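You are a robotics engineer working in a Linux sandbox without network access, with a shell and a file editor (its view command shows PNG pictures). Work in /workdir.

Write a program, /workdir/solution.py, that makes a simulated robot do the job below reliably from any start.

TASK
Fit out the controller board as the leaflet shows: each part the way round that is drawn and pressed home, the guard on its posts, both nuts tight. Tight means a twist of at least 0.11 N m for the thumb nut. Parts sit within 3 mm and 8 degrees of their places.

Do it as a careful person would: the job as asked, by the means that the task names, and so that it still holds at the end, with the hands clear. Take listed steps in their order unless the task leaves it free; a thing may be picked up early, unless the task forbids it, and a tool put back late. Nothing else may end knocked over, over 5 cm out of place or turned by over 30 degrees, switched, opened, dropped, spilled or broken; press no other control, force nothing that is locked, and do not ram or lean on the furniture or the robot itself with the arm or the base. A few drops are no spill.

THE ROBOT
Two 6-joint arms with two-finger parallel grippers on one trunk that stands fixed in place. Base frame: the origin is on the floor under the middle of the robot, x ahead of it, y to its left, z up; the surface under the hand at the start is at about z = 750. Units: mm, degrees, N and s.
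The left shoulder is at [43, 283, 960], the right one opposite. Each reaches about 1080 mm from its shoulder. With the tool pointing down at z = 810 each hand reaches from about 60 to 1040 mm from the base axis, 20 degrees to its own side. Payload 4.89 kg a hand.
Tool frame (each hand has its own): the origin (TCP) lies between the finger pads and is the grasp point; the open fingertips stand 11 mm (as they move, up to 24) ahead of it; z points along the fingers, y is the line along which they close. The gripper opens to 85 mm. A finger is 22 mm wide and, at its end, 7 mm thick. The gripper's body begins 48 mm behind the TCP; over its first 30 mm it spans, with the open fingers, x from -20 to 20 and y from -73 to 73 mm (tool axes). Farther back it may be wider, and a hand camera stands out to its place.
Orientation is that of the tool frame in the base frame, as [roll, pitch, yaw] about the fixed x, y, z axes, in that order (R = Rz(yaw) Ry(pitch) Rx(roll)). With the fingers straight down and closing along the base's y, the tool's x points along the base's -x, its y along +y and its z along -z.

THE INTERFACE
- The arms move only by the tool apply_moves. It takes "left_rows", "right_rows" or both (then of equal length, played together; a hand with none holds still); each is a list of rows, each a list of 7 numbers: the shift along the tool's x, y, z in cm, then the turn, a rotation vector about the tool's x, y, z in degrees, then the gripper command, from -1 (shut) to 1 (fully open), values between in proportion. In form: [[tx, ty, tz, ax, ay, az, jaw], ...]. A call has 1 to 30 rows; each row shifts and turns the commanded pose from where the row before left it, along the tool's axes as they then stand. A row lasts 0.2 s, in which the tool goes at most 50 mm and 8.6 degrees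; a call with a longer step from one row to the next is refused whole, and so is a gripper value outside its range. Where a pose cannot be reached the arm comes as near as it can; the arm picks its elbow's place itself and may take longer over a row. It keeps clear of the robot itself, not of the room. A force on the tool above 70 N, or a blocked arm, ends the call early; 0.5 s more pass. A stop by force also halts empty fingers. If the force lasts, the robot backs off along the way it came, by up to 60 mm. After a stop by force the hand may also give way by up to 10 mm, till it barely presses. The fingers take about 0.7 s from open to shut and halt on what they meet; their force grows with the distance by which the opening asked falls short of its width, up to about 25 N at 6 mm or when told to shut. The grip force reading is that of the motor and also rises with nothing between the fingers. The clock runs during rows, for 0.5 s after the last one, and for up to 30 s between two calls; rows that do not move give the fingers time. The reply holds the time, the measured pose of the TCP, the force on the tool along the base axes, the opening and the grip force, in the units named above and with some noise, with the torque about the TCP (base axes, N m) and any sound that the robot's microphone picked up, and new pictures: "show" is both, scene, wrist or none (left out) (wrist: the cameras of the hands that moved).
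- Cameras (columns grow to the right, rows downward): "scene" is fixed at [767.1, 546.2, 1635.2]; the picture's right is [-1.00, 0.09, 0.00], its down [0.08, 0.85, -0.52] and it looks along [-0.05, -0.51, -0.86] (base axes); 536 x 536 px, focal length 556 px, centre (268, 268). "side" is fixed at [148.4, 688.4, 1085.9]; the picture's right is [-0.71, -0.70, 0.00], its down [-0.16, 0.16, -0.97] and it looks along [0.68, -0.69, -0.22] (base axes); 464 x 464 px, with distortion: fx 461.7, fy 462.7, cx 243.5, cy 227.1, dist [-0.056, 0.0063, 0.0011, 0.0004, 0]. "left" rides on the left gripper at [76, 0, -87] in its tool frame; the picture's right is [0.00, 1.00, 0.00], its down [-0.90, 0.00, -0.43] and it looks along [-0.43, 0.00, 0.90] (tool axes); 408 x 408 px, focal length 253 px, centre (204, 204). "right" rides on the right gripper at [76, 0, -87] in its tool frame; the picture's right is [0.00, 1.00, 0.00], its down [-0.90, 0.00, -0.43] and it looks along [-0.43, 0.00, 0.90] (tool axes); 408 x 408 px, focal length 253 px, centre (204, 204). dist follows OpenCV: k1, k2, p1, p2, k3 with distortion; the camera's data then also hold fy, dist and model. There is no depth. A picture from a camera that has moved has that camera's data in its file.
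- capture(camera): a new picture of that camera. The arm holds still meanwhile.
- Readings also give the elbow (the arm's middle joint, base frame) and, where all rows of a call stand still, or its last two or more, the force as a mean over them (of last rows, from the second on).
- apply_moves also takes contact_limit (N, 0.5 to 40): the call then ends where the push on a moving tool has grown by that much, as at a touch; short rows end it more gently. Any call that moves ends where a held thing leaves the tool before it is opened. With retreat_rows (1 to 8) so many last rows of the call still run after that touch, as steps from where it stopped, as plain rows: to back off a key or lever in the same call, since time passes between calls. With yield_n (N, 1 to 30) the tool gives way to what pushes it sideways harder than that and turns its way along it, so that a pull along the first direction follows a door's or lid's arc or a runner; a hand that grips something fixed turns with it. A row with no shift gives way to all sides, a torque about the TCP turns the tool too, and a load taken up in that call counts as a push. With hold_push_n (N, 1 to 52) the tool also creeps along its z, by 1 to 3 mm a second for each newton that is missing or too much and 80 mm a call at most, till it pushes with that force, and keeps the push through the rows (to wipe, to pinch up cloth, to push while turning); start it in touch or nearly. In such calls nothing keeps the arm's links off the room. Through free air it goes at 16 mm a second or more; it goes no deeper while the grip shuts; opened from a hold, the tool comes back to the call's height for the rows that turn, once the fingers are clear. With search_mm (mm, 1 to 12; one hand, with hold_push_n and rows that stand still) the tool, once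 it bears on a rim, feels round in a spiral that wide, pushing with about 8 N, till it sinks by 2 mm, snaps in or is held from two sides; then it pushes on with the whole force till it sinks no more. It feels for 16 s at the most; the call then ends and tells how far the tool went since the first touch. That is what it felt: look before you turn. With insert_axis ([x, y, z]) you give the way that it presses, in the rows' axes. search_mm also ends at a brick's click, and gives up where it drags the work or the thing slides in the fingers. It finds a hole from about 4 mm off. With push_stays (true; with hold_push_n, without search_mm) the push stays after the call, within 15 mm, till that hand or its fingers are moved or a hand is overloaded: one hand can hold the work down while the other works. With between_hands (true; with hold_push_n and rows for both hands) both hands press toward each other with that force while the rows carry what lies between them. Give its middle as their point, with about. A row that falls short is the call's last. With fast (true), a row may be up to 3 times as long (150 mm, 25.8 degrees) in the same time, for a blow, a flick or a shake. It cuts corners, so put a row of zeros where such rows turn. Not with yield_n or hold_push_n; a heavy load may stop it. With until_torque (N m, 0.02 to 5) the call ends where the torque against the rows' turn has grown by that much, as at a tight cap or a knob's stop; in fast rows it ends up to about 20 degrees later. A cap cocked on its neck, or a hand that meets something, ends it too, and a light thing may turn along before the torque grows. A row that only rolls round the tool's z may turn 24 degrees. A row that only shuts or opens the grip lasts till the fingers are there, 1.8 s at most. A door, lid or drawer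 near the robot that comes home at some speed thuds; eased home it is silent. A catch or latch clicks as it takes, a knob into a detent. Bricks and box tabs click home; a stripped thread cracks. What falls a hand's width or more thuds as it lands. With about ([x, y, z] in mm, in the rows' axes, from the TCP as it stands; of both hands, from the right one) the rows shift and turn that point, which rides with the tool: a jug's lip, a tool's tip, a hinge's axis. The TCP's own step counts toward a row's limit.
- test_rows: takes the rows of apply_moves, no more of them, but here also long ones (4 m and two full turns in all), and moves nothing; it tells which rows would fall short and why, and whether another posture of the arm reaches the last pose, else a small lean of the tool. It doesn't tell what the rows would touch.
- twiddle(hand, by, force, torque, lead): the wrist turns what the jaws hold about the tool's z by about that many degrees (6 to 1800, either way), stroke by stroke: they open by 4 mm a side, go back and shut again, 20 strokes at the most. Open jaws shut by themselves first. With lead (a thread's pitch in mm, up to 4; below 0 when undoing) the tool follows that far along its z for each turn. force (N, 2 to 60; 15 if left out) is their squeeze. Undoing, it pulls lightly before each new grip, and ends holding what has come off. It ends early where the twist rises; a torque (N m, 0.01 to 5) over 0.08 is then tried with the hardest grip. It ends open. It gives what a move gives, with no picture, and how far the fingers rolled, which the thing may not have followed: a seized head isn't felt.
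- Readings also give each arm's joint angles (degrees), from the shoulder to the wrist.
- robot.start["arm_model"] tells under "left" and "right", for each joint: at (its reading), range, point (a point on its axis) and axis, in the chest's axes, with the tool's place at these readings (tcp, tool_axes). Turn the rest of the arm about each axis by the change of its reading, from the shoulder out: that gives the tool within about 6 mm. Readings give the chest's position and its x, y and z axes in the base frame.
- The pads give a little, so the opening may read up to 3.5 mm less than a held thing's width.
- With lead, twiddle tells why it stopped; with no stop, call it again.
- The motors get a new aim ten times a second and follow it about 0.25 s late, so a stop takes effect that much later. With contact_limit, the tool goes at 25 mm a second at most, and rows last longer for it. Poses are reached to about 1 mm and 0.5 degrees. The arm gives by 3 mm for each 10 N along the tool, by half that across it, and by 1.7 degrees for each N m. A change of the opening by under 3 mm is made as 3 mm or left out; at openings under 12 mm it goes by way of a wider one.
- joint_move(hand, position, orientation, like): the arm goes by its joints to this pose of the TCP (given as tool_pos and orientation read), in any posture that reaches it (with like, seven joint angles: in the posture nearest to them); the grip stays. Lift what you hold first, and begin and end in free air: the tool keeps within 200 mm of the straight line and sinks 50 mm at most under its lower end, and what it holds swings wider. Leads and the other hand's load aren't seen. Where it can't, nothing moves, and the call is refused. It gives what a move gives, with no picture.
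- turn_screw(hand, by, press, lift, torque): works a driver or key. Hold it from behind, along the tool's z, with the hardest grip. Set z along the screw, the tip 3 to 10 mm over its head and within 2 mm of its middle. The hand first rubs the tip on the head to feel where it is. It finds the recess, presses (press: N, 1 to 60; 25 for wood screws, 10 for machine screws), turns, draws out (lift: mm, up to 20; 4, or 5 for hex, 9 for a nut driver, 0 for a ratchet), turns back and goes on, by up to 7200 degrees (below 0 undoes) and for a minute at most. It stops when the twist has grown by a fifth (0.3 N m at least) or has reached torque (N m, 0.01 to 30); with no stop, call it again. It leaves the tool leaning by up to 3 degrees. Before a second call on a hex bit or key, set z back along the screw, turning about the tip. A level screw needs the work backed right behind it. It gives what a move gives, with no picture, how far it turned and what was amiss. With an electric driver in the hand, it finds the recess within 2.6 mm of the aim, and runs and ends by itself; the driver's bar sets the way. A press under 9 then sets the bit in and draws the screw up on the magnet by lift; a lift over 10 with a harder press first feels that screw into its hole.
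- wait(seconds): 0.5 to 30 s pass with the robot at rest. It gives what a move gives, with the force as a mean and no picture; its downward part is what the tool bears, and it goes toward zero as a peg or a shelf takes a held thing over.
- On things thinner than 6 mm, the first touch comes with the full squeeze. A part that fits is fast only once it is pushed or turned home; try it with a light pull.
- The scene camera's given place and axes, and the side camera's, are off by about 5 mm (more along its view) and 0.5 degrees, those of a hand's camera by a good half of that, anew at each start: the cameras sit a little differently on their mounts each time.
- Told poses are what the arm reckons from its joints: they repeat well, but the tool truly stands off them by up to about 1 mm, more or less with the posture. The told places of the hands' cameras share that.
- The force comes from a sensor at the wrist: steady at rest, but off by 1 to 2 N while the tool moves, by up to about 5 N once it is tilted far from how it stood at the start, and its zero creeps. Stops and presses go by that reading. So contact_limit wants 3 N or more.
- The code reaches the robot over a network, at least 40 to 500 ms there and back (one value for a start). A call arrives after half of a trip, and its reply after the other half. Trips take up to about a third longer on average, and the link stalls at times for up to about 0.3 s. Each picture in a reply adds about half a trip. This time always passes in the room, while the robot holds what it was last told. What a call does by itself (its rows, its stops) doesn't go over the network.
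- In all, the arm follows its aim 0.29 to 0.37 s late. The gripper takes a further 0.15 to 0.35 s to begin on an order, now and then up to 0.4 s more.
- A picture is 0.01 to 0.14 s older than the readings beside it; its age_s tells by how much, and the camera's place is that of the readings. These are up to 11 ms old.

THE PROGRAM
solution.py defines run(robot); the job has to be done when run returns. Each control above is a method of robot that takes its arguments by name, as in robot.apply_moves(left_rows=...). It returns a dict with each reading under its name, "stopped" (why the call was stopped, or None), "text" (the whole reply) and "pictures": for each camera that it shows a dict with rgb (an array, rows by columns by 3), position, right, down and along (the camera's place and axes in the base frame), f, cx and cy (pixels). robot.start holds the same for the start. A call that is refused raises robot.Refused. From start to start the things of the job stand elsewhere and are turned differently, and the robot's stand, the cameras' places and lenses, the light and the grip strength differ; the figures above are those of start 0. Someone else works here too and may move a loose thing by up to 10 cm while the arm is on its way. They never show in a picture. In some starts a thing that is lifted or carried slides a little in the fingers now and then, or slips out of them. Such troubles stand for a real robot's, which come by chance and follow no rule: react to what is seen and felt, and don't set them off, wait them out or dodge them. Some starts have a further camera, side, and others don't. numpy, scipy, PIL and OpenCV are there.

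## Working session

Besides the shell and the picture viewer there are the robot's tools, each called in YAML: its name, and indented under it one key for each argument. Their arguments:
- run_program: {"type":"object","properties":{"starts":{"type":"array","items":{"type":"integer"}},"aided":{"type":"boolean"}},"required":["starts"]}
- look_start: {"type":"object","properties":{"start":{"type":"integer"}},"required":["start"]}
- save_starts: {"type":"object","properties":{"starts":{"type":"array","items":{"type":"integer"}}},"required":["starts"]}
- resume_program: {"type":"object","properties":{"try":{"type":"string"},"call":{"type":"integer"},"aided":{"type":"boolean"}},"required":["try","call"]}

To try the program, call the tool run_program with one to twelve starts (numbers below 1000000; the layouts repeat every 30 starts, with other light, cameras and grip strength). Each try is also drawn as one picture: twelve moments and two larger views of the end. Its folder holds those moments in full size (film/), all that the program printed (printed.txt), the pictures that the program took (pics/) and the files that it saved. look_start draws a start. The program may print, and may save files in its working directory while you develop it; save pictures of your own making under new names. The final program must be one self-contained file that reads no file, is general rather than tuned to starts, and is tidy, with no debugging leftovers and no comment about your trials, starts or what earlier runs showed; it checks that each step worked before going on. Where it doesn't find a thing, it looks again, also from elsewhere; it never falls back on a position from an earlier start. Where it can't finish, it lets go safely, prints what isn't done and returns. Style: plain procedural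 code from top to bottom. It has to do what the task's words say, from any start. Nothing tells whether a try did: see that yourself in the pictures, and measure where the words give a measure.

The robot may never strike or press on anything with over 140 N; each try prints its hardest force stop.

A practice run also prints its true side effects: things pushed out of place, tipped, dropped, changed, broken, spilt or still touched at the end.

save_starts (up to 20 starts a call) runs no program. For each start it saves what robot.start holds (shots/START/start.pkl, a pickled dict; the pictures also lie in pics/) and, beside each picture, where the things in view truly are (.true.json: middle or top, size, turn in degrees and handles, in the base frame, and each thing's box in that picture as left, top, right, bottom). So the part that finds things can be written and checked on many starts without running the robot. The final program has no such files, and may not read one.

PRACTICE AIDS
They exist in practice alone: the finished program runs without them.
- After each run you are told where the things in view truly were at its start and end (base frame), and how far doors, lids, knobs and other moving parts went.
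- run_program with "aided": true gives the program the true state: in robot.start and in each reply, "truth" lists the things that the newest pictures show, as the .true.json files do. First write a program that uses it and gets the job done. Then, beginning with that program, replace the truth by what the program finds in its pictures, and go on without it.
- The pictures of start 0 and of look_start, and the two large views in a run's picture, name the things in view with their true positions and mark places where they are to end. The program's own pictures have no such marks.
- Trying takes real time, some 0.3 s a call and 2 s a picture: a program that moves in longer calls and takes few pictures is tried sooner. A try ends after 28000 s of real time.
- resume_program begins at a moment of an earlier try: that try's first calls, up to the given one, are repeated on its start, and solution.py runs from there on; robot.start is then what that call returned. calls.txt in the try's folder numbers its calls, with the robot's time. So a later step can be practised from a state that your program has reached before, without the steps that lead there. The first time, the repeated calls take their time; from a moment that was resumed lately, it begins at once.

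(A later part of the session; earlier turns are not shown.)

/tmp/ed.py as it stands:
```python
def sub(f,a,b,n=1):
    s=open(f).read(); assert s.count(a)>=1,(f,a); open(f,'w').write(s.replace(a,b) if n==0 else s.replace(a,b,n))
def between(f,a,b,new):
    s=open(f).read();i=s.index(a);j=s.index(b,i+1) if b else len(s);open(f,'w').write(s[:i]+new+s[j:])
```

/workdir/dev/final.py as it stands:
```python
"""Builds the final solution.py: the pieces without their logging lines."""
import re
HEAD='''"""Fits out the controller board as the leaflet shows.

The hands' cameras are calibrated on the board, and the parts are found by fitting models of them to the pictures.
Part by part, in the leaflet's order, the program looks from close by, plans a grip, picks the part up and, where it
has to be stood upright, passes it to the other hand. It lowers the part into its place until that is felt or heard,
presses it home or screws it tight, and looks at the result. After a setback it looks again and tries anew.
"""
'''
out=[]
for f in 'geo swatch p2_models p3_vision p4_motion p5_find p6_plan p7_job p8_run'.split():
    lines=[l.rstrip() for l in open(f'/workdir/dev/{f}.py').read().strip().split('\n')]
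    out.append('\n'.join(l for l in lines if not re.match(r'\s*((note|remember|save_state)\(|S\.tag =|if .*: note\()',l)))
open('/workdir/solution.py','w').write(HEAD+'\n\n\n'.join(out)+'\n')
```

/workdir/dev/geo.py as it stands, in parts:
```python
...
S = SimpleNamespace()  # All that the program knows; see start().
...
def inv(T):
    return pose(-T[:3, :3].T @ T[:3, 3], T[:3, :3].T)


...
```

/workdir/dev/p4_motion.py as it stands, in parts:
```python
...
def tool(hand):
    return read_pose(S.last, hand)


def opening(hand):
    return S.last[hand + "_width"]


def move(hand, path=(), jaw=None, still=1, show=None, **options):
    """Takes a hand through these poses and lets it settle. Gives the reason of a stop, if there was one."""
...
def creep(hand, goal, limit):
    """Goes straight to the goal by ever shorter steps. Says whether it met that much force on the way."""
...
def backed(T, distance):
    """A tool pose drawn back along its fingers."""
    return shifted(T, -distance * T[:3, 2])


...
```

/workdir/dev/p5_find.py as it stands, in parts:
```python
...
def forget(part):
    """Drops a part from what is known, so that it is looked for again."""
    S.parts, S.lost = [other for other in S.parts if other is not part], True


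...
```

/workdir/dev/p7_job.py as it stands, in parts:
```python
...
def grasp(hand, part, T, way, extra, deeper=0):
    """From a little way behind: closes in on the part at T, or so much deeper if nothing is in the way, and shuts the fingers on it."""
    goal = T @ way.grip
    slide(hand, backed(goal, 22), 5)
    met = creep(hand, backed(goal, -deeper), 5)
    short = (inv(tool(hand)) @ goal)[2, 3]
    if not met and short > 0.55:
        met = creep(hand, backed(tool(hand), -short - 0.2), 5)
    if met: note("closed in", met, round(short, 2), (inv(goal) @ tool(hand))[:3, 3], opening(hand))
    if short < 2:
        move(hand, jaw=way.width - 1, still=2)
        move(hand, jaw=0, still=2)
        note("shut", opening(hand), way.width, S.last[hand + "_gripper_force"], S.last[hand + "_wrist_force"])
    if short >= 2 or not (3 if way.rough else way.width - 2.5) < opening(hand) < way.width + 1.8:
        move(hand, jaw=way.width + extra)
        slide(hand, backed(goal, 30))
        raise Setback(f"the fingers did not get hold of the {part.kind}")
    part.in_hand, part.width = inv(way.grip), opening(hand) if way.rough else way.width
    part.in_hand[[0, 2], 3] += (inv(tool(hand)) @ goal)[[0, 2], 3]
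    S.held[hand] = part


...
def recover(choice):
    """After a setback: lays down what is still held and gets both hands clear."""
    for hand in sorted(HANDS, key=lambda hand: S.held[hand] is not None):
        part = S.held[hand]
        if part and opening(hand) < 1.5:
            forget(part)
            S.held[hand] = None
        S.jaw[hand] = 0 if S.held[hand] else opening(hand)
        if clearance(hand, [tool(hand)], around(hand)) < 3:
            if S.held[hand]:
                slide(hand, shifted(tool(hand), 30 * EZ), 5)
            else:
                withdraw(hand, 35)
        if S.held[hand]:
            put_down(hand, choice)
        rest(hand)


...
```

```bash
cd /workdir; awk '$2>=300 && $2<=323' runs/018_start93/moves.txt | cut -c1-260; awk '$2>=731 && $2<=750' runs/018_start93/moves.txt | cut -c1-260; grep -h -A2 "SETBACK.*left the tool" runs/01[5-8]*/log.txt | cut -c1-110
```

```text
80 300.8 cpu 0.0 apply_m left 2  [608.2, 176.5, 788.2] [179.8, 12.8, 157.3] [1.0, 0.2, 1.0] 21.3 
81 302.5 cpu 0.0 apply_m left 2  [608.2, 176.5, 788.2] [179.8, 12.8, 157.3] [1.0, 0.3, 0.5] 20.8 
82 304.9 cpu 0.0 apply_m left 7  [608.1, 176.6, 812.3] [179.8, 12.8, 157.3] [0.1, 0.2, -0.4] 20.8 
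83 309.0 cpu 1.9 apply_m left 14  [628.2, 154.0, 816.7] [-160.2, -11.5, -163.4] [-1.0, 1.1, 0.6] 7.3 stopped in row 7 (left hand): the held thing left the tool; the commanded pose is now the measured one
84 310.9 cpu 0.4 apply_m right 3  [480.0, -473.1, 949.7] [-179.9, -0.1, 180.0] [0.6, -0.2, -0.5] 45.1 
85 315.7 cpu 0.0 apply_m left 19  [568.8, -173.1, 816.5] [-180.0, 12.9, 60.0] [-0.3, 1.2, 0.9] 0.0 
86 320.3 cpu 0.0 apply_m left 18 {'contact_limit': 4} [567.9, -173.2, 784.8] [-180.0, 13.0, 60.1] [-0.1, 1.3, 0.6] 0.0 
87 322.0 cpu 0.0 apply_m left 1  [568.0, -173.2, 784.9] [-180.0, 13.0, 60.1] [-0.1, 1.5, 0.7] 28.9 
215 731.1 cpu 0.1 apply_m right 3 {'show': 'wrist'} [642.4, -231.4, 871.4] [179.9, -60.2, 105.0] [3.1, -2.5, -1.4] 84.8 
216 735.4 cpu 2.8 apply_m right 2  [644.3, -248.9, 864.9] [179.6, -61.9, 105.3] [3.1, -2.6, -0.8] 54.0 
217 737.0 cpu 0.0 apply_m right 3  [643.5, -243.6, 861.1] [-179.9, -62.3, 104.9] [3.0, -2.9, -0.8] 54.0 
218 741.0 cpu 0.0 apply_m right 15 {'contact_limit': 5} [638.9, -227.2, 851.7] [-179.9, -62.3, 104.4] [3.2, -3.1, -1.3] 54.0 
219 742.7 cpu 0.0 apply_m right 4 {'contact_limit': 5} [638.4, -223.8, 850.2] [-179.8, -62.3, 104.3] [3.5, -2.7, -0.9] 54.0 
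220 743.9 cpu 0.0 apply_m right 1  [638.4, -223.9, 850.2] [-179.9, -62.3, 104.4] [3.5, -2.7, -0.9] 54.0 
221 746.1 cpu 0.0 apply_m right 5  [644.8, -251.1, 865.4] [180.0, -62.3, 104.8] [2.9, -2.3, -1.3] 54.0 
222 750.0 cpu 0.0 apply_m right 14  [480.4, -445.3, 949.5] [-179.9, 0.3, 179.9] [0.8, -0.1, -0.5] 54.0 
  573.7 SETBACK plug the left hand was stopped: stopped in row 21 (left hand): the held thing left the tool; t
  584.3 put down [719.42 -80.8  759.69] [ 0.37  0.18 -2.17] 0
  600.1 inspect plug left [880.97 241.71 759.89] moved [0.06 0.11 0.78] 0.9 tilt 90.0 score 1.11 0.44 ('termin
--
  714.5 SETBACK plug the right hand was stopped: stopped in row 25 (right hand): the held thing left the tool;
  744.0 surveyed missing 0 [('guard', [816.0, -224.0, 768.0], 1.08), ('blue fuse', [761.0, -265.0, 757.0], 1.1
  757.6 inspect plug right [802.07 -78.62 765.04] moved [-0.45 -0.09 -0.43] 0.8 tilt 91.3 score 1.15 0.48 ('te
--
  982.1 SETBACK blue fuse the right hand was stopped: stopped in row 3 (right hand): the held thing left the t
  989.5 put down [721.08 -69.43 757.35] [ 0.05  0.32 -1.12] 0
 1003.8 inspect blue fuse right [779.36 117.71 767.17] moved [ 58.26 187.22   9.93] 23.3 tilt 90.0 score 0.28 
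--
 1024.0 SETBACK blue fuse the right hand was stopped: stopped in row 4 (right hand): the held thing left the t
 1052.4 surveyed missing 0 [('guard', [716.0, -275.0, 768.0], 0.83), ('knob', [659.0, -152.0, 762.0], 1.06), (
 1067.8 inspect blue fuse right [ 614.68 -158.56  756.81] moved [ 0.19 -0.07  0.73] 0.1 tilt 90.0 score 1.07 0
--
  142.1 SETBACK driver the left hand was stopped: stopped in row 13 (left hand): the held thing left the tool;
  169.3 surveyed missing 0 [('guard', [765.0, -275.0, 768.0], 0.96), ('blue fuse', [778.0, -214.0, 756.0], 1.0
  205.2 inspect driver right [748.54   1.84 775.68] moved [ 0.25  0.08 -0.86] 2.9 tilt 125.9 score 0.83 0.26 (
--
 1355.7 SETBACK guard the right hand was stopped: stopped in row 9 (right hand): the held thing left the tool;
 1384.9 surveyed missing 0 [('guard', [770.0, -155.0, 768.0], 0.91), ('nut', [712.0, 160.0, 759.0], 0.99), ('n
 1398.4 inspect guard right [ 770.45 -155.05  767.61] moved [ 0.32 -0.07 -0.32] 1.8 tilt 1.9 score 0.89 0.31 (
--
  851.6 SETBACK plug the left hand was stopped: stopped in row 13 (left hand): the held thing left the tool; t
  884.5 surveyed missing 0 [('guard', [767.0, -224.0, 768.0], 0.95), ('knob', [673.0, -35.0, 762.0], 1.14), ('
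  906.0 inspect plug left [824.77  55.81 782.32] moved [ 0.02 -0.11 -0.21] 3.5 tilt 98.8 score 0.62 0.31 ('ter
--
 1466.9 SETBACK nut the right hand was stopped: stopped in row 5 (right hand): the held thing left the tool; t
 1495.4 surveyed missing 0 [('nut', [545.0, 328.0, 758.0], 0.74), ('nut', [582.0, 40.0, 764.0], 0.68)]
 1510.6 inspect nut left [545.62 327.78 757.97] moved [ 0.01 -0.15 -0.39] 4.6 tilt 36.6 score 0.74 0.26 ('thum
--
  745.6 SETBACK plug the right hand was stopped: stopped in row 10 (right hand): the held thing left the tool;
  780.4 surveyed missing 0 [('guard', [866.0, -326.0, 768.0], 1.0), ('blue fuse', [829.0, -213.0, 756.0], 1.05
  805.6 inspect plug left [984.6  126.95 756.67] moved [ 0.57 -0.46 -1.53] 6.3 tilt 89.5 score 0.75 0.4 ('term
--
  341.2 SETBACK driver the left hand was stopped: stopped in row 14 (left hand): the held thing left the tool;
  374.2 surveyed missing 0 [('guard', [765.0, -225.0, 768.0], 1.07), ('knob', [668.0, 66.0, 762.0], 1.18), ('b
  405.6 inspect driver left [704.92 234.33 772.06] moved [0.91 0.37 0.73] 5.0 tilt 101.4 score 0.82 0.3 ('driv
--
 1171.9 SETBACK relay the right hand was stopped: stopped in row 5 (right hand): the held thing left the tool;
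 1201.6 leaflet [ 97.5 -68.5   0. ]
 1201.6 surveyed missing 0 [('guard', [767.0, -326.0, 769.0], 1.08), ('nut', [674.0, -85.0, 760.0], 1.06), ('r
--
  278.8 SETBACK driver the right hand was stopped: stopped in row 18 (right hand): the held thing left the too
  309.6 leaflet [100.5 -26.5   0. ]
  309.6 surveyed missing 0 [('guard', [765.0, -275.0, 769.0], 1.07), ('knob', [743.0, 142.0, 762.0], 1.12), ('
--
 1198.4 SETBACK blue fuse the right hand was stopped: stopped in row 23 (right hand): the held thing left the 
 1226.7 leaflet [ 99.  -26.5   0. ]
 1226.7 surveyed missing 0 [('guard', [767.0, -274.0, 769.0], 1.08), ('knob', [744.0, 142.0, 762.0], 1.07), ('
--
  309.0 SETBACK driver the left hand was stopped: stopped in row 7 (left hand): the held thing left the tool; 
  320.3 put down [ 569.95 -170.01  761.05] [-0.25 -0.07 -3.38]
  338.0 inspect driver left [618.39 103.32 760.49] moved [29.84  4.24 -0.04] 0.0 tilt 103.0 score 1.02 0.33 ('
--
 1527.7 SETBACK blue fuse the right hand was stopped: stopped in row 12 (right hand): the held thing left the 
 1561.1 leaflet [ 94.5 -16.    0. ]
 1561.1 surveyed missing 0 [('guard', [666.0, -325.0, 769.0], 0.99), ('knob', [680.0, 119.0, 762.0], 1.08), ('
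```

```bash
cd /workdir/dev; export OMP_NUM_THREADS=1; cat > /tmp/e3.py <<'EOF'
exec(open('/tmp/ed.py').read())
f='p7_job.py'
sub(f,'''        met = creep(hand, backed(tool(hand), -short - 0.2), 5)
''','''        creep(hand, backed(tool(hand), -short - 0.2), 5)
        short = (inv(tool(hand)) @ goal)[2, 3]
''')
sub(f,'''        if part and opening(hand) < 1.5:
            forget(part)
            S.held[hand] = None
        S.jaw[hand] = 0 if S.held[hand] else opening(hand)
''','''        move(hand, jaw=0 if part else opening(hand), still=2)
        if part and opening(hand) < 1.5:
            forget(part)
            S.held[hand] = None
''')
EOF
python /tmp/e3.py; grep -n -A22 "^def recover" p7_job.py; cd ..; python dev/sim.py 018_start86:at14 018_start97:at14 2>&1 | tail
```

```text
342:def recover(choice):
343-    """After a setback: lays down what is still held and gets both hands clear."""
344-    for hand in sorted(HANDS, key=lambda hand: S.held[hand] is not None):
345-        part = S.held[hand]
346-        move(hand, jaw=0 if part else opening(hand), still=2)
347-        if part and opening(hand) < 1.5:
348-            forget(part)
349-            S.held[hand] = None
350-        if clearance(hand, [tool(hand)], around(hand)) < 3:
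351-            if S.held[hand]:
352-                slide(hand, shifted(tool(hand), 30 * EZ), 5)
353-            else:
354-                withdraw(hand, 35)
355-        if S.held[hand]:
356-            put_down(hand, choice)
357-        rest(hand)
358-
359-
360-def shove(part):
361-    """Pushes a part a little way towards free room."""
362-    ways = shoves(part)
363-    if not ways:
364-        raise Setback(f"there is no room for the fingers at the {part.kind}")
018_start86 [870.  50.] parts 0 t 0 cpu 0 ok  
018_start97 [870. -50.] parts 0 t 0 cpu 0 ok  
```

```bash
cd /workdir; export OMP_NUM_THREADS=1; (python dev/sim.py 018_start86 018_start97 017_start67 017_start68 > /tmp/s1.txt 2>&1 &) ; python dev/sim.py 018_start93 017_start73 017_start72 018_start95 > /tmp/s2.txt 2>&1; sleep 20; cat /tmp/s1.txt /tmp/s2.txt; sed -n 420,560p dev/p3_vision.py; cut -c1-200 dev/swatch.py | head -20
```

```text
018_start86 [870.  50.] parts 16 t 1306 cpu 73 ok  
018_start97 [870. -50.] parts 16 t 1450 cpu 173 ok  {'NUDGE red fuse': 3, 'STAGING relay right': 1, 'STAGING blue fuse': 1}
017_start67 [870. -51.] parts 16 t 1368 cpu 154 ok  {'STAGING driver left': 1, 'STAGING red fuse': 1, 'STAGING blue fuse': 1}
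018_start93 [670. -50.] parts 16 t 1390 cpu 112 ok  {'STAGING blue fuse': 1}
017_start73 [670. 150.] parts 16 t 1279 cpu 114 ok  
017_start72 [721. 150.] parts 16 t 1388 cpu 133 ok  {'STAGING driver left': 1, 'STAGING blue fuse': 1}
018_start95 [670.  50.] parts 16 t 1275 cpu 116 ok  
    return T


def sunk(kind, T):
    """How deep a part at T would reach into the table, the mat or the board."""
    x, y, z = carry(inv(S.K) @ T, S.shape[kind].hull).T
    floor = -4 + 4 * ((np.abs(x + 20) < 96) & (np.abs(y) < 314)) + 12.6 * ((np.abs(x) < 62) & (np.abs(y) < 107))
    return (floor - z).max()


def rate(views, kind, T, share):
    """A fit: colours and edges together, about 1 for a part that is really there."""
    colour = match(views, S.shape[kind], T)[0] / USUAL_EVIDENCE[kind]
    score = np.sqrt(max(colour + 0.1, 0.001) * share / 0.4) * np.interp(sunk(kind, T), [3, 6], [1, 0.6])
    return SimpleNamespace(kind=kind, T=T, share=share, colour=colour, score=score)


def polish(views, kind, T):
    """Fits a part freely from near T."""
    shape = S.shape[kind]
    T = refine(views, shape, T, (6, 5, 4))[0]
    return rate(views, kind, *refine(views, shape, vote(views, shape, T, lattice(3, 0.75, np.eye(3))), (3, 2.5, 2, 1.5)))


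def wrong_way_round(views, kind, T):
    """Whether a part whose body looks alike from both ends fits better when given half a turn."""
    shape, shifts = S.shape[kind], lattice(1, 1, np.eye(3))
    if kind not in ("relay", "processor"):
        return False
    return match(views, shape, T @ HALF_TURN, shifts, 0.5).max() > match(views, shape, T, shifts, 0.5).max()


def best_starts(views, kind, poses, shifts, count):
    """Those of the poses, each at its best shift, whose colours fit best and that differ from each other."""
    shape, tries, chosen = S.shape[kind], [], []
    for T in poses:
        scores = match(views[:3], shape, T, shifts, shape.radius / 8)
        tries.append((scores.max(), shifted(T, shifts[scores.argmax()])))
    for _, T in sorted(tries, key=lambda entry: -entry[0]):
        if len(chosen) < count and all(apart(kind, T, U) > 35 for U in chosen):
            chosen.append(T)
    return [climb(views[:3], shape, T) for T in chosen]


def search(views, kind, place, reach=9, guesses=()):
    """The best fit of a part that lies about at this place. In doubt it is taken to rest on a face, and to be upright."""
    shape = S.shape[kind]
    floor = ground(place + lattice(8, 8))
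    low = max(floor.min(), S.K[2, 3]) + 8 * (kind == "guard")
    shifts = np.vstack([lattice(reach, 3) + z * EZ for z in np.arange(-3, max(6, min(floor.max() - low, 12)), 4)])
    poses = [pose([*(place - R @ shape.middle)[:2], low - (shape.hull @ R[2]).min()], R) for R in resting_turns(kind)]
    fits = [polish(views, kind, T) for T in [*guesses, *best_starts(views, kind, poses, shifts, 5)]]
    T = max(fits, key=lambda fit: fit.score).T
    if kind not in SYMMETRIC:
        fits.append(polish(views, kind, nudged(T, carry(T, shape.middle), np.r_[0, 0, 0, T[:3, 0 if kind in ROUND else 2] * np.pi])))
    best = max(fits, key=lambda fit: fit.score * (1 + 0.04 * fit.T[2, 2] * (kind in ROUND)))
    if wrong_way_round(views, kind, best.T):
        best = rate(views, kind, *refine(views, shape, best.T @ HALF_TURN, (2.5, 2, 1.5)))
    flat = rate(views, kind, *refine(views, shape, levelled(kind, best.T), (3, 2.5, 2, 1.5), stiffness(np.eye(3), (7, 7, 7), (0.03, 0.03, 30))))
    return flat if flat.score > 0.95 * best.score else best


def apart(kind, T, U):
    """The angle between two poses of a part, leaving out turns that make no difference to it."""
    if kind in ROUND:
        return angle(T[:3, 2], U[:3, 2])
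    return min(np.degrees(np.linalg.norm(rotvec(T[:3, :3].T @ U[:3, :3] @ turn(EZ, a)))) for a in (0, 180)[:1 + (kind in SYMMETRIC)])


def nearest_views(views, place):
    seen = [view for view in views if shows(view, place + lattice(8, 8)).mean() > 0.5]
    return sorted(seen, key=lambda view: np.linalg.norm(view.camera[:3, 3] - place))[:4]


def likely_places(views, kind, count):
    """Places where the colours of this kind of part gather and nothing known explains them."""
    x, y = np.mgrid[-190:200:2, -480:520:2]
    plane = carry(S.K, np.stack([x, y, 8.0 + 8 * (kind == "guard") + 13 * ((np.abs(x) < 65) & (np.abs(y) < 110))], -1))
    mixed = S.log_likely[:, S.shape[kind].material[0]]
    total, count_seen = np.zeros(x.shape, np.float32), np.full(x.shape, 0.3, np.float32)
    for view in views:
        cells, seen = cell_of(view, project(view, plane)), shows(view, plane)
        total += seen * np.maximum(mixed[view.colour[cells]] - view.usual[cells], 0)
        count_seen += seen
    total[(x > 125) | (np.abs(y - 10) > 400)] *= 0.4
    heat = cv2.GaussianBlur(total / count_seen, (0, 0), S.shape[kind].radius / (3.5 if kind == "guard" else 5))
    places = []
    while len(places) < count and heat.max() > 0.03:
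        i = heat.argmax()
        places.append(plane.reshape(-1, 3)[i])
        heat[np.hypot(x - x.flat[i], y - y.flat[i]) < S.shape[kind].radius * 1.1] = -9
    return places


def detect(views, wanted):
    """Finds the wanted parts (a list of kinds) in these views, the surest first."""
    wanted, found = list(wanted), []
    for bar, extra, kinds in ((0.5, 0, ["guard"]), (0.7, 0, PARTS), (0.55, 1, PARTS), (0.35, 3, PARTS)):
        fits = []
        for kind in [kind for kind in kinds if kind in wanted]:
            holders = [carry(S.K, [x, y, 15]) for x, y, *_ in HOLDERS.get(kind, ()) if extra]
            for place in likely_places(views, kind, wanted.count(kind) + extra) + holders:
                near = nearest_views(views, place)
                if near:
                    fits.append(search(near, kind, place, 15 if kind == "guard" else 9))
        fresh = []
        for fit in sorted(fits, key=lambda fit: -fit.score):
            if fit.score > bar and fit.kind in wanted and not any(overlap(fit, other) for other in found + fresh):
                wanted.remove(fit.kind)
                fresh.append(fit)
        found += fresh
        if not wanted:
            break
        views = [paint(view, [(S.shape[fit.kind], fit.T) for fit in fresh]) for view in views]
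    return found


def boxes_of(part):
    return blocks(S.shape[part.kind].spans, part.T)


def middle_of(part):
    return carry(part.T, S.shape[part.kind].middle)


def overlap(a, b):
    return gaps(boxes_of(a), boxes_of(b)).min() < (-6 if a.kind in ROUND or b.kind in ROUND else -2.5)


def prepare():
    """Builds the colour tables and the models."""
    S.likely = colour_table()
    S.likeliest = S.likely.max(1)
    S.log_likely = np.log(S.likely + 0.04 * S.likeliest[:, None])
    S.plausible = 0.15 + 0.85 * S.likely / (S.likely + 0.015 * S.likeliest[:, None])
    S.shape = {kind: solid(items) for kind, items in PARTS.items()}
    S.board, S.bench, S.kit = solid(BOARD, 2), solid(BENCH, 4), solid(BENCH + BOARD, 3)
    S.leaflet, S.leaflet_pose = solid(LEAFLET, 200), pose([80, -35, 0], turn(EY, 21))
# ---------- What the kit and its parts look like

# The colours (hex RGB) that each material takes on, from deep shade to glare.
SWATCHES = {
    "mat": "182125 27333a 28343b 32414a 3d4e5a 495f6e 4b6271 536b7c 546c7d 597386 5d788b 68879c 69879c 6b8a9f 7394aa 7799b0 7a9cb3 7c9fb7 7da0b8 86a2b6",
    "table": "55310d 523318 905519 b87025 b97127 bd7321 c07625 d38222 d38324 d28329 c98139 da8a2d e59635 f3a944 e0a46d f8ba56 f6cb6f f7e392 efd3b2 f0efef",
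    "black": "080e09 0a0b0c 0c0b0c 0c0e11 121110 352115 242424 26312a 292e2c 343333 363536 373737 383738 393839 3a3a3a 3a3d3f 453b37 3e3d3e 434243 525152",
    "case": "15191c 1e1a1a 392214 26282b 342822 2f2f30 523117 2d343a 383838 3e3e3e 484647 4b4647 554945 505154 684e3f 5d5b5c 6c6b6b 828181 a4a1a1 d0cfcf",
    "plug": "081b0a 0f2619 0f2b17 0f3016 22280d 172c15 223217 1f3f22 1d4625 2e6c3c 387f47 3f8c4f 508249 429052 439353 449554 459756 469957 60ae6e 92c799",
    "pcb": "122917 13321d 123f23 253b2a 2b4427 3c4926 374337 186439 13683a 1d6238 235f39 1e6d3f 2f603f 1a7542 256c40 2f6b44 675924 487455 789a82 99aa9a",
    "purple": "170e20 1e172a 22122d 261526 231728 20152d 2a1b25 311f26 352425 3c2d25 3e3440 4d3069 543870 613f82 644087 6e4594 73489a 7a5688 795998 9f8bb1",
    "navy": "132345 1c2640 30333f 1c2f58 1b3b78 3a4464 24417e 354877 274f9c 585a64 2151a6 315197 3f5996 62687e 616e93 5b70a6 7989b4 96a3c6 abb3cd dcdfe9",
    "red": "3f2327 501c1e 5f1716 454344 a82821 d22a1f d12b20 d62d22 e4382e e63a30 e63a30 e73c32 e83d34 e83f35 e7473e ec4f47 ef5951 f05c54 e9726c eba6a2",
    "blue": "0b1a36 153563 484d69 325081 2d6fc2 3275c8 4786d6 3989e4 3a8be6 3b8de8 3b8de8 3d90eb 3e91eb 5e8ed4 4ea5f7 59b0fa 5fb5fa 7bbaf2 ceccd0 c1e1f9",
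    "orange": "27140b 3c1d0d 2c2322 3f2922 592b11 672f0c 543120 61341c bf6b32 d67320 d77627 d9792c e58739 d99363 e99851 f4a552 f3ba71 f3cf92 c5c7c8 f0e4c3",
    "yellow": "44330e 38282b 45371a 553f0b 463724 775d1a 997715 c19a10 b7942b cba417 bf9d36 d2ab20 d4ae23 d3ae2b d8b535 f1dd4d edd860 dec681 faf690 fcf9ef",
    "brass": "2a280f 3c3310 323527 4f3b0f 3e3d21 634a15 7a4008 574d22 684e17 724b18 6c5119 7a5c1e 846422 856522 776436 987529 be963b e4d67c d9d0a4 f7f3e6",
    "post": "14320e 103511 0d3b16 1b390e 243d0c 283d0b 2d3c0b 2a4516 3a410e 3a440f 3e410e 403f0e 453e10 463f10 3f4a15 464813 504212 524212 3c4e1c 56471c",
    "metal": "153221 1e2429 2b2e27 3d3c35 47443b 624b36 4b5d4e 575b56 5f5c55 73665d 6b6963 70736e 7b7872 868681 8c8d89 838c94 949490 b2b1ae c9c7c5 e3e3e6",
    "white": "352112 30343f 4f5053 4d4f58 67574c 69686a 747371 7e7973 d0cbc4 ded9d2 e5e1db e6e2dc e7e3de e9e5e1 eeeae8 f0eff0 f0f0f2 f1f2f8 f1f3fa f0f7ff",
```

```bash
cd /workdir; python dev/final.py; python dev/undef.py; wc solution.py; grep -n -E "note\(|remember|save_state|S\.tag|truth|pickle|open\(" solution.py; awk 'length>160' solution.py | cut -c1-60 | head -30; grep -n "#" solution.py | cut -c1-200; python -m pyflakes solution.py 2>&1 | head
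```

```text
unused ['run']
  1956  14249 100627 solution.py
         box(45, -275, 6, 60, 0, 12, "wood"), box(-45, -275,
23:S = SimpleNamespace()  # All that the program knows; see start().
26:# ---------- Poses (4 x 4, mm), boxes and the arm's reach
195:# ---------- What the kit and its parts look like
197:# The colours (hex RGB) that each material takes on, from deep shade to glare.
233:# The leaflet's steps in their order.
236:# Each part in its own frame: the way round that the leaflet draws it, with z = 0 where it meets its seat.
254:# Which of its directions can point up when a part rests on a flat surface.
258:# The colour evidence (mm2) that a part in plain view gives.
261:# Where the fingers may pinch a part: the axis along which they close, the block between them, a cost.
275:# How far a part goes in, from its first touch to its seat.
277:# Where to press on the parts that snap home.
281:# The kit's frame: on the mat under the middle of the board, x away from the robot, y to its left.
302:# Ground behind the kit that is not looked at, and so is kept clear of.
304:# The leaflet with its stand, in its own leaning frame.
308:# ---------- Fitting models to pictures
867:# ---------- Moving the hands
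1072:# ---------- Finding the kit and the parts
1080:    S.robot, S.last = robot, robot.start  # The robot and its last reply.
1081:    S.K, S.parts, S.lost = None, [], True  # The kit's pose, the parts that were found, and whether they need looking for.
1082:    S.jaw, S.held = dict.fromkeys(HANDS, 85.0), dict.fromkeys(HANDS)  # Each hand's opening as ordered, and the part in it.
1083:    S.snaps, S.unloaded = 0, 0.0  # The snaps heard since a press began, and the force reading before it.
1085:    S.mount, S.gain = dict.fromkeys(HANDS, S.told_mount), dict.fromkeys(HANDS, 1)  # Each camera's seat on its tool, and its colour gains.
1225:# ---------- Planning grips
1516:# ---------- The job
1596:    # The pads keep the part square to them: it can only have swung about their axis.
python3.13: No module named pyflakes
```

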